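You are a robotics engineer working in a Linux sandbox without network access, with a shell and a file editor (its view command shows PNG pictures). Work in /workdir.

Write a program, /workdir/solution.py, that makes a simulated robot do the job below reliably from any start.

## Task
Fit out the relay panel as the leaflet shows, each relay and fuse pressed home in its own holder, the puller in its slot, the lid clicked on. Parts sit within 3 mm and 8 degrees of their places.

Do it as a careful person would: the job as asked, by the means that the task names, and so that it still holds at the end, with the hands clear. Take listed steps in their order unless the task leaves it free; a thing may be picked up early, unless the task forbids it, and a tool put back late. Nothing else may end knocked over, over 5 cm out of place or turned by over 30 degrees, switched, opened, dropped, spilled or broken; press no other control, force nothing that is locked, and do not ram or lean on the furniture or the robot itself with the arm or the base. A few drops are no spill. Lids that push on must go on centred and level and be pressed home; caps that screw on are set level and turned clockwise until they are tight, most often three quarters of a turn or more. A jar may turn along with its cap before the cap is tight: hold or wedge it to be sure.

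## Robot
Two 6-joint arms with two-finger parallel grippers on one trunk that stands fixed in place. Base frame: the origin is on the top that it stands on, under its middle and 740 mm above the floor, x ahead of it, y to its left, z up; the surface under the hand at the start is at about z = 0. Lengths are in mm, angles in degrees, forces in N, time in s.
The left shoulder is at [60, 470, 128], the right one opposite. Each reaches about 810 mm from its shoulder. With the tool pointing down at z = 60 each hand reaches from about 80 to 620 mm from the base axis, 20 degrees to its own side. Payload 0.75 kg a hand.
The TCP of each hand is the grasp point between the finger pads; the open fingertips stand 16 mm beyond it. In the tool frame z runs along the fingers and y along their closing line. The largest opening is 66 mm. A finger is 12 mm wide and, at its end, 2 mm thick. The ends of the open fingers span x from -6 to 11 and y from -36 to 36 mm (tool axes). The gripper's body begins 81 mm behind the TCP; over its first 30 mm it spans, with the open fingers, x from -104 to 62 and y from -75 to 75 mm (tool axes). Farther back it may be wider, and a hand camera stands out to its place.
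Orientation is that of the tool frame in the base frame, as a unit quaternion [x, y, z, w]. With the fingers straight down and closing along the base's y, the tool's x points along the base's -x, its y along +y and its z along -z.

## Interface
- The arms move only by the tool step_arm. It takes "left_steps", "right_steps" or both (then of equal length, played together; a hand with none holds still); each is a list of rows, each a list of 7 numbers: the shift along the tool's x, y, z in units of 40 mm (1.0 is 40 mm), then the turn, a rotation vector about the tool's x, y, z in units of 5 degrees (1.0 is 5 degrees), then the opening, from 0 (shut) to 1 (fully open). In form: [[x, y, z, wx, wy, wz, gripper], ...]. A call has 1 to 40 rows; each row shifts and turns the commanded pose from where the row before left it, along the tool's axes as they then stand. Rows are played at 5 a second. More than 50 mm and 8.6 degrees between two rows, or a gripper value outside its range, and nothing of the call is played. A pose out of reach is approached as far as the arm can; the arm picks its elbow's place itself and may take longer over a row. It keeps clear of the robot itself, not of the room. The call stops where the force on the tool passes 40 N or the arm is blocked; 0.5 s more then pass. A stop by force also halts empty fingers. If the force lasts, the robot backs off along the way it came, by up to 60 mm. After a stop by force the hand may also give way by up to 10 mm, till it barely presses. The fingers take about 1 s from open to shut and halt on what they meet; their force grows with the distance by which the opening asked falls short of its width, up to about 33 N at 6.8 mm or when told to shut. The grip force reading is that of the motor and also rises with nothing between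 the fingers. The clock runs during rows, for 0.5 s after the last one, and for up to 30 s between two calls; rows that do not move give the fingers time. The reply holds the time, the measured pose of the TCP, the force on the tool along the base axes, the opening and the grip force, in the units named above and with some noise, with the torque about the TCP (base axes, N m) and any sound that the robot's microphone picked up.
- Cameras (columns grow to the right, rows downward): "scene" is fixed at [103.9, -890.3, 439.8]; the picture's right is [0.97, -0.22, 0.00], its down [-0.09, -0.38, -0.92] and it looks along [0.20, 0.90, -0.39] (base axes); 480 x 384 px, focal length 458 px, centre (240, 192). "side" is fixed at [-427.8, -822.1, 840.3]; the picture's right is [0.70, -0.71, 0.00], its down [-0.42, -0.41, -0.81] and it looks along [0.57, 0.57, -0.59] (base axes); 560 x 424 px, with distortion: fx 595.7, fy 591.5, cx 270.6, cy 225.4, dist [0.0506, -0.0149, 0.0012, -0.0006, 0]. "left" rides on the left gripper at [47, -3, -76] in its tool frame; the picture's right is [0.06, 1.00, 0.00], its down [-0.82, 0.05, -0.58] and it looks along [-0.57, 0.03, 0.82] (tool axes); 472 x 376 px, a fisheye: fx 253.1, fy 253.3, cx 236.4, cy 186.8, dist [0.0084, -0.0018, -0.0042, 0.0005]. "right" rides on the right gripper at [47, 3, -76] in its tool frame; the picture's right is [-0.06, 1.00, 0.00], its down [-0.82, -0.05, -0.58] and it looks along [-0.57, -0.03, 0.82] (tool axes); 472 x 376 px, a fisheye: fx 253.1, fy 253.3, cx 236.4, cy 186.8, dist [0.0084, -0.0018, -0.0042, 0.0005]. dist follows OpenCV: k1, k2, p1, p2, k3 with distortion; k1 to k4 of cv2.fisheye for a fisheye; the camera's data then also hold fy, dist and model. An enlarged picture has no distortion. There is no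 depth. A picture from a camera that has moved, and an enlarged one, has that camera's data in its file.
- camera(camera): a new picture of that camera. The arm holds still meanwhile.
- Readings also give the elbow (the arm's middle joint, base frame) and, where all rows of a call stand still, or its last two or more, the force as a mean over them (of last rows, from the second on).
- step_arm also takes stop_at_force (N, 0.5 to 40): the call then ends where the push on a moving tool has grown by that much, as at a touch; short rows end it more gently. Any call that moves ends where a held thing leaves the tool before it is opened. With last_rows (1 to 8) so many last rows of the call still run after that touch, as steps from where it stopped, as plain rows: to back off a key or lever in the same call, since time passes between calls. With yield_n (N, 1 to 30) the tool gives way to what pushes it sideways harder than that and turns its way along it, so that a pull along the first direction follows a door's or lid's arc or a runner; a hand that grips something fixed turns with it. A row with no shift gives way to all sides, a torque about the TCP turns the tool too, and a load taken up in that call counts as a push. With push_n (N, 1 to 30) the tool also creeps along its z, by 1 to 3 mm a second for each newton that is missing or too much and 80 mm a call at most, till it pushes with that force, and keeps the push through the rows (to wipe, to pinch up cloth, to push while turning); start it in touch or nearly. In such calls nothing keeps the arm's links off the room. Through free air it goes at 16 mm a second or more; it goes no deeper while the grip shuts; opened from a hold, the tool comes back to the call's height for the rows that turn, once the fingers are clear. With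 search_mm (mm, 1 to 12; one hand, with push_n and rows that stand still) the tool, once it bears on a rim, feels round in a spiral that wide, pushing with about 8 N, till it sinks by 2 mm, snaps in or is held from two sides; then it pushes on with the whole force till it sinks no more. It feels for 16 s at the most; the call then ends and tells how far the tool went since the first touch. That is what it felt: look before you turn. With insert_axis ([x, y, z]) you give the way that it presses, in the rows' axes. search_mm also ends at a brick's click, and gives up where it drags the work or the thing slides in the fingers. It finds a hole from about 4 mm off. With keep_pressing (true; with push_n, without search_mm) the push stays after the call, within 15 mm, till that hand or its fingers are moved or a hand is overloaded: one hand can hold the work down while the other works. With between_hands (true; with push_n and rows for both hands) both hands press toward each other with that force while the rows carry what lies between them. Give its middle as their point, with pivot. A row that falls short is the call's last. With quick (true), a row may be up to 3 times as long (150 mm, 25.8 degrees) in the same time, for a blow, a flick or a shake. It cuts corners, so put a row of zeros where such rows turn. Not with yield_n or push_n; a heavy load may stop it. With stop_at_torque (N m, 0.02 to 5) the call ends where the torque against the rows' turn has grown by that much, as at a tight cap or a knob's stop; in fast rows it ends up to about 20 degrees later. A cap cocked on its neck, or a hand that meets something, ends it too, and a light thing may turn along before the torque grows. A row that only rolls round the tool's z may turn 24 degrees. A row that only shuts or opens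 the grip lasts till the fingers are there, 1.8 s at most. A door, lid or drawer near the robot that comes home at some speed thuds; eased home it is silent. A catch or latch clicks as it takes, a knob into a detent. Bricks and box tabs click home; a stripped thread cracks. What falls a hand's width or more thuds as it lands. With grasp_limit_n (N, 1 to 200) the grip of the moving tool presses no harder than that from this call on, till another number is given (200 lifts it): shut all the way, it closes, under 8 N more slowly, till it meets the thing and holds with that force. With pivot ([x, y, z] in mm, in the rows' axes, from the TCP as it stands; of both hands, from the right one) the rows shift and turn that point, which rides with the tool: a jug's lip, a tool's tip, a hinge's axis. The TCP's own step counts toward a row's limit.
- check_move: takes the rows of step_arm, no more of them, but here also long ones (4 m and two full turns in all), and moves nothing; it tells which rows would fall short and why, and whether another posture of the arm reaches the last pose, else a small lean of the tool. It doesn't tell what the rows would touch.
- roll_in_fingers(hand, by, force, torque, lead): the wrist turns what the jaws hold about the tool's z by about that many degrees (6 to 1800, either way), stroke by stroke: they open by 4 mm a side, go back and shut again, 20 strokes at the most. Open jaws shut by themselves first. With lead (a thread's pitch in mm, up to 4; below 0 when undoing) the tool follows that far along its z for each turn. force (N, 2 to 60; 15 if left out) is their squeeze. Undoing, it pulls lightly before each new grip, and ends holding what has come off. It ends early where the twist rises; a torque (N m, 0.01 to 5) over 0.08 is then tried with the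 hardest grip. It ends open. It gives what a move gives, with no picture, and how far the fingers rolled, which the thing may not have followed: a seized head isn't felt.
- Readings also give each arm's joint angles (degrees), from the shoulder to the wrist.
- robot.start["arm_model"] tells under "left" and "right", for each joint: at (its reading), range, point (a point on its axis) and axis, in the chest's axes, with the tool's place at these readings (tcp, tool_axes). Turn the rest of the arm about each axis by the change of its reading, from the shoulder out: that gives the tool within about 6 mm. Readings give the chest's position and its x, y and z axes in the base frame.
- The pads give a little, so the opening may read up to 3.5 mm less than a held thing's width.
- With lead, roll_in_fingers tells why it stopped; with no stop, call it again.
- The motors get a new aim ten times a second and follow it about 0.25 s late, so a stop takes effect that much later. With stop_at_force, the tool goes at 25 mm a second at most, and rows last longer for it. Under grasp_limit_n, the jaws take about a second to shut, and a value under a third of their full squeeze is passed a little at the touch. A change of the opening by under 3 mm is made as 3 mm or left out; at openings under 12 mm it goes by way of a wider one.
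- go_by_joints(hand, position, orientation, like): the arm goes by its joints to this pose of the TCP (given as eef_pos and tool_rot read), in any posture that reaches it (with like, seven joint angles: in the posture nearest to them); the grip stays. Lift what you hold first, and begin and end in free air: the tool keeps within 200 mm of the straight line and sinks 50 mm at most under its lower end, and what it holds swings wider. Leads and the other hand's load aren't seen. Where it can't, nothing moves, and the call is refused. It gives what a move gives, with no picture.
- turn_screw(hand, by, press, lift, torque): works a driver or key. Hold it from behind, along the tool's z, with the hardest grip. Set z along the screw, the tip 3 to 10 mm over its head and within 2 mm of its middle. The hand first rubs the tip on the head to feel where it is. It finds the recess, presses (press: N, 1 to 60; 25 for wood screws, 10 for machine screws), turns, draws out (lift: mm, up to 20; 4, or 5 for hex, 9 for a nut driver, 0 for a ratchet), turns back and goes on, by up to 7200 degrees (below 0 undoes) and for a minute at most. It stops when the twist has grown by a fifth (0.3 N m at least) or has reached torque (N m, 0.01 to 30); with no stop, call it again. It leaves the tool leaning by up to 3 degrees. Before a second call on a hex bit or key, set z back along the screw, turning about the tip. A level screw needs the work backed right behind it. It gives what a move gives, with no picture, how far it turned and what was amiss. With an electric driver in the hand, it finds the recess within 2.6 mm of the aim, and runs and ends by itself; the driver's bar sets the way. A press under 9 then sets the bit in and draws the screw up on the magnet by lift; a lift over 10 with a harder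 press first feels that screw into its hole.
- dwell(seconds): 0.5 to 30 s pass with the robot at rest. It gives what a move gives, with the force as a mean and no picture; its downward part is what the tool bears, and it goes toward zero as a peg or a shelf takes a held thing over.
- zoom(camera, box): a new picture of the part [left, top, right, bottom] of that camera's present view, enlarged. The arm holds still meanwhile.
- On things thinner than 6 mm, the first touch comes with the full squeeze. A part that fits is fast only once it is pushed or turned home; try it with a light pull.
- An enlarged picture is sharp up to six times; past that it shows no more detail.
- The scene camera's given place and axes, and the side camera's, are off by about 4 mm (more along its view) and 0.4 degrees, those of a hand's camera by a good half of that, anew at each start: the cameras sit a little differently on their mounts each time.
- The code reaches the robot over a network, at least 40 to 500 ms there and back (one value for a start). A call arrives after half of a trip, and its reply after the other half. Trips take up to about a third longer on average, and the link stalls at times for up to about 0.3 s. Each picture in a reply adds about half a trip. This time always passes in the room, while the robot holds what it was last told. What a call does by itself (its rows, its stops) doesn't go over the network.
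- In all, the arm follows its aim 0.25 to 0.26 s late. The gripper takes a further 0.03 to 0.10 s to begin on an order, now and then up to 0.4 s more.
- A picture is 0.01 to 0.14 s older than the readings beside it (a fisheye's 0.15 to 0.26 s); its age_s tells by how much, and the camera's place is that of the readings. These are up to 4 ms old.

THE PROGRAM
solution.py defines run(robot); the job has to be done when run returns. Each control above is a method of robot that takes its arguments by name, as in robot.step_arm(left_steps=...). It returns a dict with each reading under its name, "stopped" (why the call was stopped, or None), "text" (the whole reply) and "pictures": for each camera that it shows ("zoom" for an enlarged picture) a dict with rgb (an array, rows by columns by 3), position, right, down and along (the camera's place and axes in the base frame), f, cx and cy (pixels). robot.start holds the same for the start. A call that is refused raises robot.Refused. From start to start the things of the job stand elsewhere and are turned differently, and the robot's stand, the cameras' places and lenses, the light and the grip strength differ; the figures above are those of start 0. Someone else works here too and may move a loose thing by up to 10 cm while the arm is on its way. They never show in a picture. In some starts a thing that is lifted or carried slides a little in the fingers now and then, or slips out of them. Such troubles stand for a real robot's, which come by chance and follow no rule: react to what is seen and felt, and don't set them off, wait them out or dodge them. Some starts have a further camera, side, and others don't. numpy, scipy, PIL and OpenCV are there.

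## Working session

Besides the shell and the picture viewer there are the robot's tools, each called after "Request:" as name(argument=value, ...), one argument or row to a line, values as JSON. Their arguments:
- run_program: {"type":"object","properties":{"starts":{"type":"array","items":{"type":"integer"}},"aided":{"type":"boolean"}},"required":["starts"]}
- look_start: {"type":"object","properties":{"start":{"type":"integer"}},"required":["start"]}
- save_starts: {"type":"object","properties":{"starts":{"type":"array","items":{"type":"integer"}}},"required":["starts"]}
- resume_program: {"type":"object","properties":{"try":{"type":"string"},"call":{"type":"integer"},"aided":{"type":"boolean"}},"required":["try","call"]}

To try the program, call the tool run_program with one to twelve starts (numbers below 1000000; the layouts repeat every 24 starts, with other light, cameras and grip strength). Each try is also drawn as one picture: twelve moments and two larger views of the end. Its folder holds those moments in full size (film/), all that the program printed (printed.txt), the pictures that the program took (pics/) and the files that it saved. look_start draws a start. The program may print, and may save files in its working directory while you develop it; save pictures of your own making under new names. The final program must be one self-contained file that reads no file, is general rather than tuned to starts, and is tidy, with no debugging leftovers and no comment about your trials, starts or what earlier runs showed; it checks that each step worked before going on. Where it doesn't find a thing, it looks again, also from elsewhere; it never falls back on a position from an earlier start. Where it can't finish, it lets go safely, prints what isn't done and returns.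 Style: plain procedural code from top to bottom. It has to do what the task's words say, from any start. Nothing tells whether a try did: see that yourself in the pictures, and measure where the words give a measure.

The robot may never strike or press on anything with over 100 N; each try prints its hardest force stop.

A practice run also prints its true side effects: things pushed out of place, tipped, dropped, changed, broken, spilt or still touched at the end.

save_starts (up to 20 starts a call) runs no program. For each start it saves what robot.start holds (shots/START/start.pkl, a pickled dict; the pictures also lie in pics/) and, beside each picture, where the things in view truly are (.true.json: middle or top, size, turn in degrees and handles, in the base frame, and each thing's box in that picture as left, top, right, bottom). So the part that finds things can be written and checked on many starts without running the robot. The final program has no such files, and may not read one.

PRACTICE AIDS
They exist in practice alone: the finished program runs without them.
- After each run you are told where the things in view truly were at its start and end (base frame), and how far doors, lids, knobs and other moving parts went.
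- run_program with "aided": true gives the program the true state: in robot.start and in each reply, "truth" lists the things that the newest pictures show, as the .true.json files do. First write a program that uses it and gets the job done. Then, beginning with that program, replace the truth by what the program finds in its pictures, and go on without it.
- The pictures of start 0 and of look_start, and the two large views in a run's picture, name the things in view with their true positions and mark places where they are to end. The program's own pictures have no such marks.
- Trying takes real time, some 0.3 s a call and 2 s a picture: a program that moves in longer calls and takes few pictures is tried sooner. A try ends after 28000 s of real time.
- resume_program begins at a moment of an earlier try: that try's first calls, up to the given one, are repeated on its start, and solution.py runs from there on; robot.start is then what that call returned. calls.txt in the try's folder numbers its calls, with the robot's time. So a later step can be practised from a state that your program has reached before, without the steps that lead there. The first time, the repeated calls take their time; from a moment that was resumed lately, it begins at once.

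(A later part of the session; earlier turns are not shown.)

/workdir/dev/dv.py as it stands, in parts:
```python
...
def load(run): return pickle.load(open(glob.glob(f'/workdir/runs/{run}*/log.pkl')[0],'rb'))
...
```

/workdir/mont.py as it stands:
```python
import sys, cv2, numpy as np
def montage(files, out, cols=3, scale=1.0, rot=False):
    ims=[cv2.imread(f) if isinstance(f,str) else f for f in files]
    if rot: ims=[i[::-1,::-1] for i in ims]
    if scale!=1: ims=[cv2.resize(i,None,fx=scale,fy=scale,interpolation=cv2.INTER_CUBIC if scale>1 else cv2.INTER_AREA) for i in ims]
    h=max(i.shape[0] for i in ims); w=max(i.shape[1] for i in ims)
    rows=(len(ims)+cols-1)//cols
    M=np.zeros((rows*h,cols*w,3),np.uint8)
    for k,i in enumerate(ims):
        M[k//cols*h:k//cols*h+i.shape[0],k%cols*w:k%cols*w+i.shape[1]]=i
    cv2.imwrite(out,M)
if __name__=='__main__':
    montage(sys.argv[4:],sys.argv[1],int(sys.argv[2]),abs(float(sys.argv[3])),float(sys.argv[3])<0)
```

```bash
cd /workdir/dev; cat src/50_survey.py src/55_fit.py src/70_insert.py
```

```text
# ---------------------------------------------------------------- the map of the table
# Every wide picture is laid on the table's plane in units of the table's own colour. Their median
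# shows each thing's footprint, free of glare, shadows and what stands in the way.

MAP_LOW, MAP_SHAPE, CELL = np.array([-60.0, -600.0]), (400, 600), 2.0
VIEWS = []


def map_points(z=0.0):
    return lattice(*[MAP_LOW[k] + CELL * np.arange(MAP_SHAPE[k]) for k in (0, 1)], [z]).reshape(*MAP_SHAPE, 3)


def finger_mask(picture, opening, grow=3):
    """The pixels that the hand's own fingers cover."""
    to_camera = inv(camera_of(picture)) @ tool_at(picture["hand"], picture["q"])
    mask = np.zeros(picture["rgb"].shape[:2], np.uint8)
    levels = np.unique(FINGER[:, 2])
    for side in (1, -1):
        for low, high in zip(levels, levels[1:]):
            slab = FINGER[(FINGER[:, 2] >= low) & (FINGER[:, 2] <= high)]
            seen = apply(to_camera, (slab + [0, opening / 2, 0]) * [1, side, 1])
            if picture.get("model") == "fisheye" or seen[:, 2].min() > 5:
                cv2.fillConvexPoly(mask, cv2.convexHull(project(picture, seen).astype(np.int32)), 1)
    return cv2.dilate(mask, np.ones((2 * grow + 1, 2 * grow + 1), np.uint8)) > 0


def table_tint(pictures):
    """The colour cast of the bare table in a camera's pictures."""
    colours = np.concatenate([p["rgb"][::6, ::6].reshape(-1, 3) for p in pictures]).astype(np.float32)
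    light = colours.mean(1)
    pale = (light > 0.7 * np.percentile(light, 80)) & (colours.max(1) < 245) & (np.ptp(colours, axis=1) < 0.45 * light)
    return np.median(colours[pale] / light[pale, None], 0)


def table_shade(image, usable, size, tint):
    """The bare table's colour at each pixel of an image, shadows included."""
    light = image.mean(2)
    level = np.percentile(light[usable], 80)
    bare = usable & (np.ptp(image / tint, axis=2) < 0.16 * light) & (light > 0.4 * level)
    weight = cv2.GaussianBlur(np.float32(bare), (0, 0), size) + 1e-3
    filled = np.where(bare, light, (cv2.GaussianBlur(np.float32(light * bare), (0, 0), size) + 1e-3 * level) / weight)
    return cv2.medianBlur(np.uint8(filled), 4 * int(size / 1.5) + 1)[..., None] * tint + 1.0


def lay_out(picture):
    """A wide picture on the map: its colours against the table's, and how much each cell counts."""
    C, ground = camera_of(picture), map_points(4.0)
    seen = apply(inv(C), ground)
    pixels = project(picture, seen)
    hidden = sample(np.uint8(finger_mask(picture, picture["opening"], 6)), pixels) > 0
    distance = np.linalg.norm(seen, axis=2)
    steep = (C[2, 3] - 4) / distance
    usable = inside(picture, pixels, 3) & ~hidden & (seen[..., 2] > 0.45 * distance) & (steep > 0.5)
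    for hand in HANDS:
        usable &= np.hypot(*(ground - shoulder(hand)).transpose(2, 0, 1)[:2]) > 70
    image = sample(picture["rgb"], pixels).astype(np.float32)
    if usable.sum() < 500:
        return image * 0, usable * 0.0
    return np.float32(image / table_shade(image, usable, 14, ARM[picture["hand"]]["tint"])), np.float32(usable * steep ** 4 * (300 / distance))


def weighted_median(layers):
    colours, weights = np.array([c for c, _ in layers]), np.array([w for _, w in layers])
    total = weights.sum(0)
    result = np.ones((*MAP_SHAPE, 3), np.float32)
    for k in range(3):
        order = np.argsort(colours[..., k], 0)
        middle = (np.cumsum(np.take_along_axis(weights, order, 0), 0) >= total / 2).argmax(0)
        result[..., k] = np.take_along_axis(colours[..., k], np.take_along_axis(order, middle[None], 0), 0)[0]
    result[total == 0] = 1
    return result, total


# ---------------------------------------------------------------- fitting a part's edges to pictures

OUTLINES = {}


def outline(kind):
    """The part's edges in short pieces: middle, direction, length, the two faces that meet there."""
    if kind not in OUTLINES:
        size = KINDS[kind]
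        half = np.array(size["body"]) / 2 - size["round"]
        middle, axes, pieces = UP * size["body"][2] / 2, np.eye(3), []
        for k in range(3):
            count = int(np.clip(half[k] / 3, 1, 4))
            length = (2 * half[k] - 1) / count
            for a, b in ((1, 1), (1, -1), (-1, 1), (-1, -1)):
                first, second = a * axes[k - 1], b * axes[k - 2]
                for along in (np.arange(count) - (count - 1) / 2) * length:
                    pieces.append((middle + (first + second) * half + along * axes[k], axes[k], length, first, second, False))
        width, x, y, length = size["blades"]
        for root in np.unique(lattice([-x, x], [-y, y], [0]), axis=0) if length else []:
            pieces.append((root - length * UP, axes[0], width - 2.5, -UP, -UP, True))
            for side in (axes[0], -axes[0]):
                for depth in (0.27, 0.65):
                    pieces.append((root + side * width / 2 - depth * length * UP, UP, 0.38 * length, side, side, True))
        OUTLINES[kind] = [np.array(column) for column in zip(*pieces)]
    return OUTLINES[kind]


def hue_of(colours):
    """Hue (degrees) and saturation in linear light, where glare and shade leave the hue alone."""
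    light = np.maximum(colours, 1e-3) ** 2.2
    a, b = light[..., 0] - (light[..., 1] + light[..., 2]) / 2, (light[..., 1] - light[..., 2]) * 0.866
    return np.degrees(np.arctan2(b, a)), np.hypot(a, b) / light.max(-1)


def ramp(values, zero, one):
    return np.clip((values - zero) / (one - zero), 0, 1)


def likeness(colours, colour):
    """How much colours, given against the table's, look like the named one."""
    hue, saturation = hue_of(colours)
    light = colours.max(-1)
    if colour == "black":
        return ramp(light, 0.6, 0.35) * np.maximum(ramp(saturation, 0.6, 0.4), ramp(light, 0.2, 0.12))
    if colour == "grey":
        return ramp(light, 0.97, 0.85) * ramp(light, 0.2, 0.3) * ramp(saturation, 0.4, 0.25)
    if colour == "white":
        return ramp(colours.min(-1), 1.0, 1.08) * ramp(saturation, 0.4, 0.25)
    middle, spread = HUES[colour]
    return ramp(np.abs((hue - middle + 180) % 360 - 180), 1.3 * spread, 0.8 * spread) * ramp(saturation, 0.15, 0.4)


def prepared(picture, colour, on_table=True):
    """A picture made ready for edge fitting: log colours, likeness to the part's colour, and where it is free."""
    rgb = picture["rgb"].astype(np.float32)
    free = ~finger_mask(picture, picture["opening"], 4)
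    tint = ARM[picture["hand"]]["tint"]
    if on_table:
        small = cv2.resize(rgb, None, fx=0.25, fy=0.25, interpolation=cv2.INTER_AREA)
        usable = cv2.resize(np.uint8(free), small.shape[1::-1], interpolation=cv2.INTER_NEAREST) > 0
        shade = cv2.resize(np.float32(table_shade(small, usable, 24, tint)), rgb.shape[1::-1])
    else:
        shade = 150 * tint
    alike = likeness(cv2.GaussianBlur(rgb, (0, 0), 1.5) / shade, colour) * (on_table or colour in HUES)
    return dict(picture=picture, camera=camera_of(picture), free=np.float32(free),
                image=np.float32(np.dstack([np.log(cv2.GaussianBlur(rgb, (0, 0), 0.7) + 20), alike])))


def seen_edges(kind, eye):
    """The pieces of edge that show from a point in the part's frame, with their outward direction."""
    middle, along, length, first, second, blade = outline(kind)
    ray = eye - middle
    ray /= np.linalg.norm(ray, axis=1)[:, None]
    out = np.cross(along, ray)
    across = np.linalg.norm(out, axis=1)
    out *= (np.sign(np.sum(out * (first + second), 1) + 1e-9) / (across + 1e-9))[:, None]
    facing = np.stack([np.sum(first * ray, 1), np.sum(second * ray, 1)])
    rim = (facing.max(0) > 0) & (facing.min(0) <= 0) & ~blade
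    crease = (facing.min(0) > 0.12) & ~blade
    radius = KINDS[kind]["round"]
    middle = middle + radius * (rim[:, None] * out + crease[:, None] * (first + second) * 0.707)
    half = np.array(KINDS[kind]["body"]) / 2 + 0.3
    enter = (np.array([-half, half])[:, None] + UP * (half[2] - 0.3) - middle) / (ray + 1e-9)
    covered = (enter.min(0).max(1) < enter.max(0).min(1)) & (enter.max(0).min(1) > 0)
    shown = (rim | crease | (blade & ~covered)) & (across > 0.3)
    return middle[shown], along[shown], length[shown] * across[shown], out[shown], rim[shown], blade[shown]


def behind_fingers(points, eye, opening):
    """Which points, given in a tool's frame, that tool's fingers hide from the eye."""
    lengths = np.linalg.norm(eye - points, axis=1, keepdims=True)
    rays = (eye - points) / lengths
    steps = np.clip(np.sum((-20 * UP - points) * rays, 1, keepdims=True) + np.arange(-60, 60, 1.5), 0, lengths - 15)
    x, y, z = (points[:, None] + rays[:, None] * steps[..., None]).transpose(2, 0, 1)
    back, out = 16 - z, np.abs(y) - opening / 2
    return ((back > -1) & (x > -2.8 - 0.38 * back) & (x < 9.2 + 0.21 * back)
            & (out > 0.05 * back - 0.2) & (out < 3 + 0.35 * back)).any(1)


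def search_edges(view, kind, T, reach):
    """Looks across each piece of edge for the step in the picture; gives how far off it is and how clear."""
    to_camera = inv(view["camera"]) @ T
    middle, along, length, out, rim, blade = seen_edges(kind, inv(to_camera)[:3, 3])
    centre, beside, onward = project(view["picture"], apply(to_camera, [middle, middle + 0.5 * out, middle + 0.5 * along]))
    step = max(reach / 10, 0.1)
    offsets = np.arange(-14, 15) * step
    spots = centre[:, None] + 2 * (onward - centre)[:, None] * (length[:, None] * np.linspace(-0.4, 0.4, 6))[..., None]
    pixels = spots[:, :, None] + 2 * (beside - centre)[:, None, None] * offsets[:, None]
    profile = sample(view["image"], pixels.reshape(-1, 29, 2)).reshape(-1, 6, 29, 4).mean(1)
    free = (sample(view["free"], spots) * inside(view["picture"], spots, 3)).min(1) > 0.5
    if "holder" in view:
        to_tool = inv(view["holder"])
        free &= ~behind_fingers(apply(to_tool @ T, middle), apply(to_tool, view["camera"][:3, 3]), view["opening"])
    change = (profile[:, 5:26] + profile[:, 6:27] - profile[:, 3:24] - profile[:, 2:23])[..., :3] / 2
    strength = np.linalg.norm(change, axis=2)
    strength = np.maximum(strength - np.median(strength, axis=1, keepdims=True), 0)
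    clear = strength / (strength + 0.12)
    summed = np.cumsum(np.pad(profile[..., 3], ((0, 0), (1, 0))), 1)
    falls = (summed[:, 4:25] - summed[:, :21] - summed[:, 9:30] + summed[:, 5:26]) / 4
    merit = (clear * (1 + np.where(rim[:, None], 1.0, 0.0) * falls) + 0.05 * strength) * (1 - 0.4 * np.linspace(-1, 1, 21) ** 2)
    best = np.clip(merit.argmax(1), 1, 19)
    low, top, high = np.take_along_axis(strength, best[:, None] + [-1, 0, 1], 1).T
    offset = (best - 10 + np.clip(0.5 * (high - low) / np.maximum(2 * top - low - high, 1e-6), -0.5, 0.5)) * step
    pick = np.arange(len(best)), best
    return dict(middle=middle, out=out, offset=offset, length=length * free, clear=clear[pick], falls=falls[pick],
                rim=rim, blade=blade, alike=profile[:, :6, 3].mean(1))


def fit_part(views, kind, T, reaches, prior=None, blades=True):
    """Moves the part's pose onto the edges. prior: a pose, and its spread in the part's axes (mm, degrees)."""
    centre = shifted(np.eye(4), UP * KINDS[kind]["body"][2] / 2)
    anchor, spread = prior or (T, [8, 8, 8, 15, 15, 15])
    for reach in reaches:
        found = [search_edges(view, kind, T, reach) for view in views]
        e = {key: np.concatenate([f[key] for f in found]) for key in found[0]}
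        rows = np.c_[e["out"], np.radians(np.cross(e["middle"] - centre[:3, 3], e["out"]))]
        trust = np.where(e["rim"], 1.0, np.where(e["blade"], 0.5 * blades, 0.25)) * e["clear"] ** 2 * e["length"] / 6
        strayed = inv(anchor @ centre) @ T @ centre
        strayed, stiff = np.r_[strayed[:3, 3], turn_of(strayed)], 1 / np.array(spread, float) ** 2
        scale, move = 0.1 + 0.2 * reach, np.zeros(6)
        for _ in range(4):
            weight = trust / (scale ** 2 + (rows @ move - e["offset"]) ** 2)
            move = np.linalg.solve(rows.T * weight @ rows + np.diag(stiff), rows.T @ (weight * e["offset"]) - stiff * strayed)
        T = T @ centre @ twist(move) @ inv(centre)
    return T


def judge(views, kind, T):
    """Shares of the outline, the inner edges and the blades that lie on steps, and of the body that has its colour."""
    found = [search_edges(view, kind, T, 1.2) for view in views]
    e = {key: np.concatenate([f[key] for f in found]) for key in found[0]}
    hit = e["clear"] * np.exp(-(e["offset"] / 0.6) ** 2)

    def share(values, which):
        return float(np.sum((values * e["length"])[which]) / (np.sum(e["length"][which]) + 5))

    return np.array([share(hit, e["rim"]), share(hit, ~e["rim"] & ~e["blade"]), share(hit, e["blade"]), share(e["alike"], e["rim"])])


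def lying(kind, x, y, floor, heading, on_edge=False):
    """The pose of a part on its side: x, y of the body's middle, heading from the blades to the head."""
    w, t, body = KINDS[kind]["body"]
    R = rz(np.radians(heading)) @ np.array([[0, 0, 1], [1, 0, 0], [0, 1, 0.0]]) @ rz(np.pi / 2 * on_edge)
    return pose(R, np.array([x, y, floor + (w if on_edge else t) / 2]) - R[:, 2] * body / 2)


def middle_of(kind, T):
    return apply(T, UP * KINDS[kind]["body"][2] / 2)


def same_box(kind, T):
    """All the poses that put a body of about this shape in the same place."""
    size, centre = np.array(KINDS[kind]["body"]), shifted(np.eye(4), UP * KINDS[kind]["body"][2] / 2)
    poses = []
    for R in Rotation.create_group("O").as_matrix().round():
        if np.abs(np.abs(R) @ size - size).max() < 3.5 and R[:, 0].sum() > 0:
            poses.append(T @ centre @ pose(R, 0) @ inv(centre))
    return poses


def locate(views, kind, place, floor=0.0, thorough=False):
    """The pose of a part near a place, and how well it agrees with the pictures."""
    def merit(T):
        return judge(views, kind, T) @ [1, 0.25, 0.5, 0.25]

    flat = [8, 8, 8, 4, 15, 4] if len(views) > 1 else [8, 1, 8, 1, 15, 1]
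    starts = [(lying(kind, *place[:2], floor, heading), flat) for heading in range(0, 90 if kind == "cube" else 180, 22)]
    if thorough:
        chance = np.random.default_rng(0)
        centre = shifted(np.eye(4), UP * KINDS[kind]["body"][2] / 2)
        for _ in range(40):
            T = lying(kind, *place[:2], floor + 3, chance.uniform(0, 360))
            tilt = 25 if kind == "cube" else 14
            starts.append((T @ centre @ twist(chance.normal(0, [4, 2, 4, tilt, 0, tilt])) @ inv(centre), [8, 8, 8, 15, 15, 15]))
    bodies = []
    for T, spread in starts:
        for reach in (8, 6, 4, 3, 2):
            T = fit_part(views, kind, T, [reach], (T, spread), blades=False)
        bodies.append((judge(views, kind, T) @ [1, 0.25, 0, 0.25], len(bodies), T))
    poses, tried = [], []
    for _, _, T in sorted(bodies, reverse=True)[:5]:
        corners = apply(T, lattice(*[[-s / 2, s / 2] for s in KINDS[kind]["body"]]) + UP * KINDS[kind]["body"][2] / 2)
        if all(np.linalg.norm(corners[:, None] - other, axis=2).min(1).max() > 3 for other in tried):
            tried.append(corners)
            poses += [fit_part(views, kind, turned, (2.5, 1.5, 1, 1)) for turned in same_box(kind, T)]
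    merits = [merit(T) for T in poses]
    best = int(np.argmax(merits))
    rivals = [m for m, T in zip(merits, poses) if np.abs(T[:3, 0] @ poses[best][:3, 0]) < 0.8 or T[:3, 2] @ poses[best][:3, 2] < 0.8]
    return poses[best], judge(views, kind, poses[best]), merits[best] - max(rivals)


# ---------------------------------------------------------------- setting a part into its holder


def holder_pose(index, half_turns=0):
    _, kind, place, _, _ = HOLDERS[index]
    return PANEL["pose"] @ pose(rz(np.pi * (half_turns + 0.5 * (kind in ("cube", "maxi", "puller")))), [*place, 0])


def watch(hand, target, working):
    """Puts the hand's camera where it sees aslant under the other hand, which is to take the working poses."""
    other, points, choices = other_than(hand), hand_points(66), []
    boxes = obstacles(more=[b for T in working for b in arm_boxes(other, joints_for(other, T))])
    leaning = np.arctan2(*-working[0][1::-1, 2])
    for bearing in np.radians(np.arange(0, 360, 15)):
        off = np.degrees(np.arccos(np.cos(bearing - leaning)))
        for rise, distance in lattice([28, 36, 46], [190, 240, 300], [0])[:, :2] if off > 70 else []:
            ray = rz(bearing) @ ry(-np.radians(rise))[:, 0]
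            for yaw, tilt in lattice(np.degrees(bearing) + np.array([0, 150, 180, 210]), [-25, -10, 50], [0])[:, :2]:
                T = pose(tool_turn(yaw, tilt), 0)
                T[:3, 3] = target + ray * distance - T[:3, :3] @ LENS
                seen = apply(inv(T @ ARM[hand]["mount"]), target)
                q = joints_for(hand, T)
                if abs(seen[0]) < 0.55 * seen[2] and -0.6 * seen[2] < seen[1] < 0.5 * seen[2] and within_limits(q, 2):
                    cost = 0.4 * abs(off - 125) + 0.6 * rise + 0.12 * distance + 0.1 * np.degrees(np.abs(q - ARM[hand]["q"])).max()
                    choices.append((cost, len(choices), T, q))
    around = target + lattice([-16, 16], [-16, 16], [-20, 20])
    for _, _, T, q in sorted(choices)[:200]:
        if (not behind_fingers(apply(inv(T), around), LENS, 66).any() and clearance(hand, q, boxes, points) > 30
                and travel(hand, T, rest=2, beside=True)):
            return True
    return False


def view_on_panel(hand, target, span, colour):
    """A close view whose camera is placed by the panel's marks around the target."""
    picture = photo(hand, target, span)
    view = prepared(picture, colour, on_table=False)
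    C = fine_panel(picture, inv(PANEL["pose"]) @ view["camera"], (2.5, 1.5), (0.6, 0.05), 3)[0]
    return dict(view, camera=PANEL["pose"] @ C)


def inspect(hand, part, watched):
    """Measures how the part sits in the hand; gives how well that agrees, and the error of the hand's reckoned pose."""
    kind = part["kind"]
    target = middle_of(kind, tool_at(hand) @ part["in_hand"])
    views = [view_on_panel(h, target, span, part["colour"]) for h, span in ((hand, 100), (other_than(hand), 90))[:1 + watched]]
    tool = views[0]["camera"] @ inv(ARM[hand]["mount"])
    views[0]["free"][:] = 1
    for view in views:
        view.update(holder=tool, opening=ARM[hand]["width"])
    along_fingers = np.abs(part["in_hand"][1, :3])
    spread = np.r_[2.0 - 1.3 * along_fingers, 0.8 + 4 * along_fingers]
    poses = []
    for pitch in (0, 4, -4, 8, -8, 14, -14):
        start = tool @ twist_about(PAD, [0, 0, 0, 0, pitch, 0]) @ part["in_hand"]
        poses.append(fit_part(views, kind, start, (3, 2, 1.5, 1, 0.7), (start, spread)))
    merits = [judge(views, kind, T) @ [1, 0.3, 0.5, 0] for T in poses]
    part["in_hand"] = inv(tool) @ poses[int(np.argmax(merits))]
    keep('inspect', pics=[v["picture"] for v in views], cams=[v["camera"] for v in views], tool=tool, T=tool @ part["in_hand"], start=tool @ twist_about(PAD, [0, 0, 0, 0, 14, 0]) @ inv(tool) @ start, kind=kind, col=part["colour"], opening=ARM[hand]["width"], merits=merits)
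    return max(merits), tool @ inv(tool_at(hand))


PAD = np.array([3.2, 0, 12.5])
```

```bash
cd /workdir/dev; cat devlog.py e11.py e6.py; cat build.py
```

```text
import pickle, time, os, traceback
np.set_printoptions(precision=2, suppress=True, linewidth=200)
class Proxy:
    def __init__(s, robot):
        s.r = robot; s.start = robot.start; s.Refused = robot.Refused; s.log = []; s.n = 0
    def __getattr__(s, name):
        f = getattr(s.r, name)
        def call(**kw):
            s.n += 1
            r = f(**kw)
            s.log.append(dict(n=s.n, name=name, kw=kw, r={k: v for k, v in r.items() if k != 'pictures'}))
            s.last = r
            return r
        return call
KEEP = []
def keep(name, **kw): KEEP.append(dict(name=name, n=LINK['robot'].n, **kw))
def state(): return pickle.loads(pickle.dumps(dict(ARM=ARM, PANEL=PANEL, **{k: globals()[k] for k in ('ROOM','PARTS') if k in globals()})))
def restore(st):
    for k, v in st.items():
        globals()[k].clear()
        (globals()[k].update if isinstance(v, dict) else globals()[k].extend)(v)
def run(robot):
    p = Proxy(robot); t = time.time(); c = time.process_time()
    try: main(p)
    except Exception: traceback.print_exc(); print(traceback.format_exc()[-1500:])
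    finally:
        pickle.dump(dict(log=p.log, keep=KEEP, start=robot.start), open('log.pkl', 'wb'))
        print('calls', p.n, 'clock', max([0]+[l['r'].get('clock',0) for l in p.log]), 'real', round(time.time() - t), 'cpu', round(time.process_time() - c))
def heading(T): return np.degrees(np.arctan2(T[1,2],T[0,2]))
def look(hand,kind,col,c,n=2):
    rays=[];views=[]
    for k in range(n):
        ray=go_to_view(hand,c,205,rays,25*k); rays.append(ray); views.append(prepared(photo(hand,c,90),col))
    T,J,gap=locate(views,kind,c); m=middle_of(kind,T); edge=abs(T[2,0])>.7
    T=lying(kind,m[0],m[1],0,heading(T),edge)
    return fit_part(views,kind,T,(1.5,1),(T,[3,.3,3,.1,5,.1] if not edge else [.3,3,3,5,.1,.1]))
def pick(hand,kind,P,R,G,zp):
    w,t,body=KINDS[kind]['body']
    T=pose(R,apply(P,[0,0,zp])-R@G)
    T=shifted(T,UP*max(0,-.3-apply(T,[[8.2,0,16],[-1.8,0,16]])[:,2].min()))
    set_grip(hand,w+10); assert travel(hand,shifted(T,UP*(t+25))); settle(hand,shifted(T,UP*(t+3)),.8)
    go_line(hand,T,5,free=False); e=miss(hand,T)
    set_grip(hand,0); H=inv(tool_at(hand))@P; H[1,3]=.5
    go_line(hand,shifted(T,UP*30),10,rest=0)
    return H
def do(name,index,c,theta=52):
    hand='right'; kind=HOLDERS[index][1]; col=name.split()[-2]; c=np.array(c)+[7.8,0,0]; w,t,body=KINDS[kind]['body']; robot=LINK['robot']
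    set_grip(hand,66); P=look(hand,kind,col,c); edge=abs(P[2,0])>.7
    S=lying(kind,170,-200,0,-40,edge)
    y=min((0,180),key=lambda y:max(abs(joints_for(hand,pose(tool_turn(heading(X)+y,0),middle_of(kind,X)))[5]) for X in (P,S)))
    H=pick(hand,kind,P,tool_turn(heading(P)+y,0),np.array([3.2,0,11]),body/2)
    T=S@inv(H); assert travel(hand,shifted(T,UP*30)); come_down(hand,shifted(T,UP*-.5),15,free=False); S=tool_at(hand)@H; set_grip(hand,w+10); go_line(hand,shifted(T,UP*40))
    P=look(hand,kind,col,middle_of(kind,S))
    H=pick(hand,kind,P,tool_turn(heading(P)+180,-theta),PAD,{'mini':7.5,'maxi':12,'micro':12,'cube':12}[kind])
    part=dict(kind=kind,colour=col,in_hand=H,pose=None)
    G=max([holder_pose(index,k) for k in (0,1)],key=lambda g:-(g@inv(H))[:2,2]@[.5,-1])
    L=KINDS[kind]['blades'][3]; T=G@inv(H)
    assert travel(hand,shifted(T,UP*(L+35)),part); come_down(hand,shifted(T,UP*(L+14)),rest=2)
    R=tool_turn(-90,20 if index==0 else 0); c0=np.array([-1.8 if index==0 else 3.2,0,16]); TP=pose(R,G[:3,3]+UP*body-R@c0)
    ok=watch('left',G[:3,3]+UP*25,[shifted(T,UP*(L+14)),shifted(TP,UP*10)])
    def spy(): keep('s',pic=photo('left',G[:3,3]+UP*15,70))
    rng=np.random.default_rng(1); X=[]
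    for rep in range(3):
        m,E=inspect(hand,part,ok); print(name,ok,round(m,2),twist_of(inv(H)@part['in_hand']),apply(E,G[:3,3])-G[:3,3]); H=part['in_hand']; tip=apply(H,[0,0,-L]); T=inv(E)@G@inv(H)
        settle(hand,shifted(T,UP*(L+6)),.8,tip)
        for k in range(14):
            o=np.r_[rng.uniform(-1.3,1.3,2),0]; A=shifted(T,o)
            come_down(hand,shifted(A,UP*(L+2.5))); e1=miss(hand,T,tip)
            follow(hand,[joints_for(hand,shifted(A,UP*(L-d))) for d in (-1,1,2.5,4)],free=False); e=miss(hand,T,tip); X.append(np.r_[G[:3,:3].T@(e1-UP*L),G[:3,:3].T@(e-UP*L),ARM[hand]['force']])
            if k in(0,): spy()
        go_line(hand,shifted(T,UP*(L+14)),rest=2)
    keep('probe',X=X,kind=kind); inspect(hand,part,ok)
    assert travel(hand,shifted(lying(kind,170,-200,25,-40,edge)@inv(H),[0,90,0]),part,margin=5); set_grip(hand,w+10); go_line(hand,shifted(tool_at(hand),UP*40))
def main(robot):
    LINK.update(robot=robot,heard=0); restore(pickle.load(open('/workdir/dev/st.pkl','rb'))[0]); note(robot.start)
    for h in HANDS: resync(h)
    for h in HANDS: ARM[h]['tint']=table_tint([photo(h)])
    del ROOM['all']; ROOM['panel']=[box(PANEL['pose'],(-65,-112,-34),(65,112,3.5)),box(np.eye(4),(240,-420,0),(350,-190,16)),box(np.eye(4),(240,140,0),(350,350,40))]
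    do('small red fuse',13,(172,-122,3))
    do('large red fuse',7,(375,-227,4))
    do('small blue relay',4,(378,-448,8))
    keep('state',st=state())
VIEWS=((90,20,260,30),(90,50,260,30),(90,35,180,-30),(135,30,210,30),(180,10,200,40),(20,35,190,50),(-10,10,230,50),(-90,-15,230,50),(-110,-30,280,30))
def main(robot):
    wake_arms(robot); draw_panel()
    PANEL['pose']=pose(np.eye(3),[295,-20,PANEL_HEIGHT])
    I=np.eye(4)
    ROOM['all']=[box(I,(-100,-700,0),(800,700,60))]
    ROOM['leaflet']=[box(pose(ry(np.radians(20)),[450,0,0]),(0,-430,-50),(250,170,310))]
    ROOM['pole']=[box(pose(ry(np.radians(-20)),[0,0,0]),(-30,-30,0),(30,30,600))]
    ROOM['bases']=[box(I,(-10,470*s-70,0),(130,470*s+70,170)) for s in (1,-1)]
    first=True; truth={}
    def tr():
        for t in robot.last.get('truth',[]) or []:
            if isinstance(t,dict) and 'centre' in t: truth[(t['name'],round(t['centre'][0]/8),round(t['centre'][1]/8))]=t
        return robot.last.get('truth')
    for hand in HANDS:
        s=SIDE[hand]
        for yaw,tilt,d,dy in VIEWS:
            T=viewing(apply(PANEL['pose'],[0,dy*s,0]),tool_turn(s*yaw,tilt),d,(-0.57,0,0.82))
            if not travel(hand,T,rest=2,margin=15): print('skip',hand,yaw); continue
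            p=photo(hand); t=tr()
            C=sight_panel(p,120,range(-18,19,3)) if first else sight_panel(p,40)
            keep('cal',pic=p,C=C,truth=t)
            if C is None: print('no panel',hand,yaw); continue
            if first:
                P=camera_of(p)@inv(C); PANEL['pose']=twist([P[0,3],P[1,3],PANEL_HEIGHT,0,0,turn_of(P)[2]]); first=False
            e=calibrate()
        for x,y in ((120,110),(130,300),(300,480),(330,270),(470,130),(540,380)):
            if go_to_view(hand,np.array([x,y*s,0.]),320) is None: print('no view',hand,x,y); continue
            p=photo(hand); keep('survey',pic=p,truth=tr())
    print(e.std(0),PANEL['pose'][:3,3],turn_of(PANEL['pose'])[2],len(truth))
    for hand in HANDS[::-1]:
        S=[t for t in truth.values() if t['centre'][1]*SIDE[hand]>=0]
        S.sort(key=lambda t:np.arctan2(470-abs(t['centre'][1]),t['centre'][0]-60))
        for t in S:
            c=np.array(t['centre']); rays=[]
            for k in range(2):
                ray=go_to_view(hand,c,205,rays,25*k)
                if ray is None: print('no view',t['name'],c); break
                rays.append(ray); p=photo(hand,c+np.random.uniform(-5,5,3),90); keep('close',pic=p,t=t,truth=robot.last.get('truth'))
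    keep('state',st=state())
    go_home('right')
import sys,glob,os
d=os.path.dirname(os.path.abspath(__file__))
src=''.join(open(f).read() for f in sorted(glob.glob(d+'/src/*.py')))
open(d+'/lib.py','w').write(src)
if len(sys.argv)>1:
    extra=''.join(open(d+'/'+f).read() for f in sys.argv[1:] if f!='final')
    open(d+'/../solution.py','w').write(src+extra)
```

```bash
cd /workdir/dev; cat e10.py; cat dv.py t9.py fake.py; cat > /tmp/p1.py <<'E'
import pickle,numpy as np
np.set_printoptions(precision=2,suppress=True,linewidth=200)
L=pickle.load(open('/workdir/runs/021_start0/log.pkl','rb'))
for k in L['keep']:
    if k['name']=='probe':
        X=np.array(k['X']); print(k['kind'])
        for r in range(3):
            x=X[14*r:14*r+14]
            print(' rep',r, ' | '.join('%.1f,%.1f>%.1f,%.1f z%.1f'%(a[0],a[1],a[3],a[4],a[5]) for a in x))
E
python3 /tmp/p1.py
```

```text
def heading(T): return np.degrees(np.arctan2(T[1,2],T[0,2]))
def look(hand,kind,col,c,n=2):
    rays=[];views=[]
    for k in range(n):
        ray=go_to_view(hand,c,205,rays,25*k); rays.append(ray); views.append(prepared(photo(hand,c,90),col))
    T,J,gap=locate(views,kind,c); m=middle_of(kind,T); edge=abs(T[2,0])>.7
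    T=lying(kind,m[0],m[1],0,heading(T),edge)
    return fit_part(views,kind,T,(1.5,1),(T,[3,.3,3,.1,5,.1] if not edge else [.3,3,3,5,.1,.1]))
def pick(hand,kind,P,R,G,zp):
    w,t,body=KINDS[kind]['body']
    T=pose(R,apply(P,[0,0,zp])-R@G)
    T=shifted(T,UP*max(0,-.3-apply(T,[[8.2,0,16],[-1.8,0,16]])[:,2].min()))
    set_grip(hand,w+10); assert travel(hand,shifted(T,UP*(t+25))); settle(hand,shifted(T,UP*(t+3)),.8)
    go_line(hand,T,5,free=False); e=miss(hand,T)
    set_grip(hand,0); H=inv(tool_at(hand))@P; H[1,3]=.5
    go_line(hand,shifted(T,UP*30),10,rest=0)
    return H
def do(name,index,c,theta=52):
    hand='right'; kind=HOLDERS[index][1]; col=name.split()[-2]; c=np.array(c)+[7.8,0,0]; w,t,body=KINDS[kind]['body']; robot=LINK['robot']
    set_grip(hand,66); P=look(hand,kind,col,c); edge=abs(P[2,0])>.7
    S=lying(kind,170,-200,0,-40,edge)
    y=min((0,180),key=lambda y:max(abs(joints_for(hand,pose(tool_turn(heading(X)+y,0),middle_of(kind,X)))[5]) for X in (P,S)))
    H=pick(hand,kind,P,tool_turn(heading(P)+y,0),np.array([3.2,0,11]),body/2)
    T=S@inv(H); assert travel(hand,shifted(T,UP*30)); come_down(hand,shifted(T,UP*-.5),15,free=False); S=tool_at(hand)@H; set_grip(hand,w+10); go_line(hand,shifted(T,UP*40))
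    P=look(hand,kind,col,middle_of(kind,S))
    H=pick(hand,kind,P,tool_turn(heading(P)+180,-theta),PAD,{'mini':7.5,'maxi':12,'micro':12,'cube':12}[kind])
    part=dict(kind=kind,colour=col,in_hand=H,pose=None)
    G=max([holder_pose(index,k) for k in (0,1)],key=lambda g:-(g@inv(H))[:2,2]@[.5,-1])
    L=KINDS[kind]['blades'][3]; T=G@inv(H)
    assert travel(hand,shifted(T,UP*(L+35)),part); come_down(hand,shifted(T,UP*(L+14)),rest=2)
    R=tool_turn(-90,20 if index==0 else 0); c0=np.array([-1.8 if index==0 else 3.2,0,16]); TP=pose(R,G[:3,3]+UP*body-R@c0)
    ok=watch('left',G[:3,3]+UP*25,[shifted(T,UP*(L+14)),shifted(TP,UP*10)])
    def spy(): keep('s',pic=photo('left',G[:3,3]+UP*15,70))
    for attempt in range(4):
        m,E=inspect(hand,part,ok); print(name,ok,round(m,2),twist_of(inv(H)@part['in_hand']),apply(E,G[:3,3])-G[:3,3]); H=part['in_hand']; tip=apply(H,[0,0,-L]); T=inv(E)@G@inv(H)
        settle(hand,shifted(T,UP*(L+5.5)),.6,tip); e0=miss(hand,T,tip); settle(hand,shifted(T,UP*(L+1.3)),.4,tip); e1=miss(hand,T,tip)
        follow(hand,[joints_for(hand,shifted(T,UP*(L-d))) for d in (0,1,2,3)],free=False); e=miss(hand,T,tip); print('  ',e0,e1,e,ARM[hand]['force'])
        if e[2]<L-1.5: break
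        spy(); go_line(hand,shifted(T,UP*(L+14)),rest=2)
    else: return
    for h in np.arange(L-5,-3,-2.5):
        follow(hand,[joints_for(hand,shifted(T,UP*h))],free=False); print('   h',round(h,1),miss(hand,T,tip),ARM[hand]['force'],LINK['heard'])
    spy(); follow(hand,[ARM[hand]['q']],free=False); set_grip(hand,w+7); go_line(hand,shifted(T,UP*35)); spy(); set_grip(hand,0)
    T=TP; go_line(hand,shifted(T,UP*25)); settle(hand,shifted(T,UP*10),.8,c0)
    go_line(hand,shifted(T,UP*2),3,free=False); q=joints_for(hand,T)
    for F in (0,5,10,15,20,25,30):
        follow(hand,[q],rest=2,free=False,push=pressing(hand,q,c0,F)); print('   F',F,miss(hand,T,c0),ARM[hand]['force'],LINK['heard'],[l for l in robot.last['text'].split('\n') if 'sound' in l or 'click' in l])
        if LINK['heard']: break
    LINK['heard']=0; go_line(hand,shifted(T,UP*35)); spy()
    ROOM[name]=[box(G,(-w/2,-t/2,0),(w/2,t/2,body))]; PANEL['filled'][index]=1
def main(robot):
    LINK.update(robot=robot,heard=0); restore(pickle.load(open('/workdir/dev/st.pkl','rb'))[0]); note(robot.start)
    for h in HANDS: resync(h)
    for h in HANDS: ARM[h]['tint']=table_tint([photo(h)])
    del ROOM['all']; ROOM['panel']=[box(PANEL['pose'],(-65,-112,-34),(65,112,3.5)),box(np.eye(4),(240,-420,0),(350,-190,16)),box(np.eye(4),(240,140,0),(350,350,40))]
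    do('small red fuse',13,(172,-122,3))
    do('large red fuse',7,(375,-227,4))
    do('black relay',0,(113,-308,14))
    do('small blue relay',4,(378,-448,8))
    keep('state',st=state())
import sys,pickle,glob; sys.path.insert(0,'/workdir'); sys.path.insert(0,'/workdir/dev')
import lib
from lib import *
from mont import montage
np.set_printoptions(precision=2,suppress=True,linewidth=200)
def load(run): return pickle.load(open(glob.glob(f'/workdir/runs/{run}*/log.pkl')[0],'rb'))
def restore(st):
    for k,v in st.items():
        g=getattr(lib,k); g.clear(); (g.update if isinstance(v,dict) else g.extend)(v)
def bgr(p,g=1): return np.ascontiguousarray((255*(p['rgb'][...,::-1]/255.)**g).astype(np.uint8))
def line(im,p,C,X,col,s=1):
    uv=(project(p,apply(inv(C),X))+.5)*s-.5
    cv2.polylines(im,[np.round(uv*16).astype(np.int32)],False,col,1,cv2.LINE_AA,4)
def setup(run):
    D=load(run); restore([k for k in D['keep'] if k['name']=='state'][-1]['st'])
    for k in D['keep']:
        if 'pic' in k: k['pic'].setdefault('opening',66.)
    for h in HANDS:
        if 'tint' not in ARM[h]: ARM[h]['tint']=table_tint([k['pic'] for k in D['keep'] if k['name'] in('cal','survey') and k['pic']['hand']==h])
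    return D
def mapim(M,s=1): 
    im=np.uint8(np.clip(M[::-1,::-1,::-1]*190,0,255)); return np.ascontiguousarray(im if s==1 else cv2.resize(im,None,fx=s,fy=s,interpolation=cv2.INTER_CUBIC))

KIND={h[0]:h[1] for h in HOLDERS}
def colour(n): return 'white' if 'puller' in n else n.split()[-2]
def overlay(view,kind,T,span=60,size=200,g=.8):
    p=view['picture']; C=view['camera']; c=middle_of(kind,T); x=apply(inv(C),c); uv=project(p,x); k=size/(p['f']*span/np.linalg.norm(x))
    M=np.array([[k,0,size/2-k*uv[0]],[0,k,size/2-k*uv[1]]]); im=cv2.warpAffine(bgr(p,g),M,(size,size),flags=cv2.INTER_AREA if k<1 else cv2.INTER_CUBIC)
    m,a,l,o,rim,bl=seen_edges(kind,apply(inv(T),C[:3,3]))
    for mi,ai,li,r,b in zip(m,a,l,rim,bl):
        e=project(p,apply(inv(C)@T,[mi-ai*li*.3,mi+ai*li*.3]))@M[:,:2].T+M[:,2]
        cv2.line(im,*[tuple(int(v) for v in np.round(q*16)) for q in e],(0,255,0) if r else (255,0,255) if b else (255,255,0),1,cv2.LINE_AA,4)
    return im
from dv import *
import sys
D=load(sys.argv[1]); restore([k for k in D['keep'] if k['name']=='state'][-1]['st'])
W=set()
for l in D['log']:
    for x in l['r'].get('text','').split('\n'):
        if not x.startswith(('left','right','chest','clock','hardest','stops so')): W.add(x[:120])
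print([w for w in W if not w.startswith(('pic','zoom'))][:8])
ims=[]
for k in D['keep']:
    if k['name']=='inspect':
        for p,C in zip(k['pics'],k['cams']): ims.append(overlay(dict(picture=p,camera=C),k['kind'],k['T'],40 if k['kind']=='mini' else 64,260,.6))
    if k['name']=='s': ims.append(cv2.resize(bgr(k['pic'],.6),(260,260),interpolation=cv2.INTER_AREA))
n=6; ims+=[ims[0]*0]*(-len(ims)%n)
cv2.imwrite('/tmp/a.png',np.vstack([np.hstack(ims[i:i+n]) for i in range(0,len(ims),n)]))
# a kinematic stand-in for the robot, to catch crashes before a real run
import sys,pickle,runpy,time; sys.path.insert(0,'/workdir')
import numpy as np
from scipy.spatial.transform import Rotation
import solution as S
class Fake:
    class Refused(Exception): pass
    def __init__(s,n=0):
        s.start=pickle.load(open(f'/workdir/shots/{n}/start.pkl','rb')); s.T={h:S.read_pose(s.start,h) for h in S.HANDS}; s.g={h:1 for h in S.HANDS}; s.t=0
        s.M={h:S.inv(s.T[h])@S.stated_camera(s.start['pictures'][h]) for h in S.HANDS}
    def reply(s):
        r=dict(stopped=None,text='',clock=s.t)
        for h in S.HANDS: r.update({h+'_eef_pos':s.T[h][:3,3],h+'_tool_rot':Rotation.from_matrix(s.T[h][:3,:3]).as_quat(),h+'_grip_width':66*s.g[h],h+'_contact_force':[0,0,0]})
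        return r
    def step_arm(s,**kw):
        for h in S.HANDS:
            for r in kw.get(h+'_steps',[]):
                assert np.linalg.norm(r[:3])*40<=50 and np.linalg.norm(r[3:6])*5<=8.6,r
                s.T[h]=s.T[h]@S.twist(np.r_[np.array(r[:3])*40,np.array(r[3:6])*5]); s.g[h]=r[6]; s.t+=.2
        s.t+=.7
        return s.reply()
    def camera(s,camera,box=None):
        C=s.T[camera]@s.M[camera]; p=dict(s.start['pictures'][camera],position=C[:3,3],right=C[:3,0],down=C[:3,1],along=C[:3,2])
        return dict(pictures={camera:p,'zoom':p},truth=[dict(name='a',centre=[300,200,3]),dict(name='b',centre=[460,-100,3]),dict(name='c',centre=[-8,105,3]),dict(name='c',centre=[120,-330,3]),dict(name='c',centre=[630,330,3])])
    zoom=camera
    def go_by_joints(s,hand,position,orientation,like=None):
        s.T[hand]=S.pose(Rotation.from_quat(orientation).as_matrix(),position); return s.reply()
if __name__=='__main__':
    S.sight_panel=lambda p,*a: (S.PANEL['sights'].append((p['hand'],p['q'],S.stated_camera(p),S.inv(S.PANEL['pose'])@S.stated_camera(p))),S.PANEL['sights'][-1][3])[1]
    import os; os.chdir('/tmp'); S.run(Fake())
mini
 rep 0 -1.1,-1.4>-1.5,-2.6 z2.5 | 1.4,-0.9>1.2,-1.9 z-0.4 | 1.2,0.3>0.8,-1.8 z-0.5 | -0.8,-0.1>-1.3,-1.1 z-1.0 | -0.2,0.9>-0.6,0.2 z-1.3 | -1.8,1.4>-0.2,0.6 z-1.5 | -0.0,-1.1>0.3,-1.7 z-0.6 | 2.2,0.6>0.2,-1.7 z-0.6 | 0.6,-1.0>1.0,-0.3 z-0.8 | 0.0,0.8>-0.3,0.5 z-1.2 | 0.2,0.6>-0.1,0.1 z-1.2 | -0.4,-1.8>0.1,-0.8 z-0.7 | -2.1,0.3>-2.0,0.0 z-0.9 | -0.7,1.9>-0.8,0.3 z-1.7
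 rep 1 -0.5,-1.7>-0.0,-1.2 z0.2 | 0.3,1.2>1.0,-0.6 z0.2 | -0.8,-0.3>0.5,-1.0 z-0.1 | 1.3,-1.5>1.2,-4.4 z2.2 | -0.3,-0.1>-0.5,-0.6 z0.0 | 0.7,1.7>-0.7,-0.2 z-0.1 | -0.5,-1.2>-0.5,-0.7 z-0.1 | -1.5,1.8>-0.7,0.4 z-0.3 | 0.2,-1.3>0.3,-1.8 z0.5 | -0.4,0.2>-1.5,-0.4 z-0.7 | -0.7,-0.8>0.7,-1.5 z0.3 | 0.3,-1.0>0.5,-1.9 z0.2 | 0.6,-0.6>-0.4,-0.9 z-0.9 | -0.1,0.8>0.2,0.4 z-0.1
 rep 2 -1.7,-2.8>0.1,-3.7 z0.0 | -0.4,-0.4>1.3,-1.9 z-0.2 | 2.0,1.8>1.8,-0.1 z3.0 | -0.5,-1.3>0.1,-2.0 z-0.5 | -1.1,0.8>0.3,-1.0 z-0.7 | 1.3,0.3>1.3,-1.9 z-0.8 | -0.8,-0.6>-0.4,-2.7 z-0.7 | 2.2,0.0>3.3,-2.4 z-0.8 | -1.6,-0.1>-0.8,-0.6 z-0.8 | -1.0,0.8>1.2,-0.2 z-0.9 | 0.1,-1.3>-0.4,-1.0 z-0.7 | -0.2,0.6>0.5,-1.3 z-0.7 | -0.5,0.8>0.2,-1.1 z-0.9 | 0.5,0.1>0.8,-0.5 z-0.9
maxi
 rep 0 0.1,-1.1>-2.0,-0.9 z-0.3 | -3.3,-0.4>-0.8,0.3 z-0.5 | 0.5,0.0>0.7,0.4 z-2.7 | -1.0,0.9>-0.2,0.5 z-1.4 | 1.9,0.3>1.7,0.6 z-3.0 | 0.4,0.2>0.0,0.6 z-3.8 | 1.1,-0.8>-1.3,-0.7 z-0.5 | -1.6,0.0>0.5,0.1 z-3.1 | 0.9,-1.4>1.1,-1.7 z-0.5 | -1.1,-2.9>-0.5,-3.1 z-0.5 | 1.8,1.7>1.0,1.5 z-0.4 | -2.2,1.6>-1.5,0.2 z-0.6 | -0.5,0.1>0.3,0.1 z-2.7 | 1.2,-0.1>0.7,1.1 z-0.5
 rep 1 -2.6,-1.6>-1.7,-2.4 z0.0 | 0.9,-0.9>1.3,-0.1 z-2.7 | 1.1,1.4>0.8,-0.2 z-3.1 | -2.1,-0.9>-2.0,-0.7 z-0.3 | -1.3,-1.3>-0.1,-0.3 z-2.6 | 1.9,1.0>1.2,-0.5 z-2.9 | -1.2,-0.5>-1.8,-0.2 z-0.2 | -1.1,-0.2>0.2,-0.7 z-3.1 | 1.1,1.5>1.0,0.3 z-0.3 | 0.2,-0.1>-0.7,-0.1 z-1.1 | -1.5,0.6>-0.3,-1.0 z-2.5 | -1.7,-1.0>0.0,-0.9 z-2.2 | -2.3,-0.9>-2.1,-1.7 z-0.3 | 0.8,-0.1>-0.2,-0.8 z-2.2
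 rep 2 -3.2,1.9>-1.2,0.1 z-0.2 | -0.6,1.4>-1.2,2.4 z-0.1 | 0.6,1.1>-0.0,0.6 z-2.0 | -2.2,1.3>-0.7,1.4 z-0.3 | -1.6,1.4>-2.2,1.0 z-0.1 | -2.6,2.5>-2.1,2.2 z0.2 | -4.3,2.6>-4.3,2.5 z2.9 | -2.4,2.2>-2.1,1.8 z0.2 | -1.5,5.0>-1.8,3.9 z-0.1 | -1.9,1.2>-1.8,1.1 z-0.2 | -2.7,3.8>-2.3,4.1 z-0.1 | -4.4,3.8>-4.6,3.8 z3.3 | -1.9,2.9>-2.3,2.7 z0.0 | -0.3,3.0>-1.8,4.1 z0.0
micro
 rep 0 -0.9,-0.8>-1.6,-2.1 z-0.2 | 1.7,-2.0>1.5,-2.6 z0.2 | -0.2,-0.2>0.8,-2.1 z0.2 | -0.1,-0.1>-1.5,-2.2 z0.2 | -0.9,-0.2>-1.1,-1.2 z-0.1 | -2.5,0.0>-2.9,-1.3 z-0.2 | -1.2,-1.5>0.1,-2.3 z0.0 | -0.3,0.4>-0.7,-1.2 z0.0 | 1.3,-0.2>0.7,-1.5 z0.2 | -0.3,0.1>-0.2,-0.7 z0.0 | -1.0,1.0>-1.4,-0.5 z-0.1 | 0.8,-1.9>-0.1,-2.5 z0.0 | -2.0,-0.5>-1.7,-2.2 z0.0 | 0.4,0.3>-1.0,-2.1 z-0.1
 rep 1 1.6,-2.7>0.3,-2.4 z0.0 | 0.5,0.9>-1.8,-0.2 z-2.6 | -1.8,-0.9>-0.3,-0.2 z-1.5 | 1.6,-2.1>0.1,-2.1 z0.0 | 1.5,1.3>-0.3,0.2 z-1.9 | 0.3,0.9>-0.7,0.3 z-2.0 | -2.1,-1.0>-0.4,0.1 z-2.4 | 0.3,0.1>1.6,-0.6 z-0.3 | 1.0,-0.1>-0.7,0.0 z-2.1 | 0.1,-1.0>-0.3,-2.0 z-0.2 | 0.0,-0.1>-0.7,0.2 z-2.3 | 0.5,-0.7>-0.5,-2.1 z-0.1 | 0.8,1.2>-1.0,0.1 z-2.7 | -0.9,1.3>-0.3,-0.1 z-1.9
 rep 2 0.4,-1.7>0.2,-2.8 z-0.0 | -0.1,0.2>1.0,-1.7 z0.1 | 1.0,0.5>-1.0,1.8 z-2.4 | -0.8,-0.1>-2.0,-2.1 z0.4 | -0.7,1.1>-1.1,1.3 z-2.8 | 1.0,-0.5>-0.6,-2.3 z-0.0 | -2.0,-2.0>-1.1,-2.7 z0.1 | 3.6,-0.4>2.0,-1.2 z0.0 | -2.9,1.1>-1.7,-0.7 z0.1 | 0.1,0.8>1.6,-2.1 z0.1 | 0.2,-2.3>-0.2,-2.8 z0.3 | -1.1,0.6>-0.7,-2.7 z0.1 | 0.1,-0.8>-0.1,-1.8 z0.1 | 0.8,0.6>0.7,-0.5 z0.0
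```

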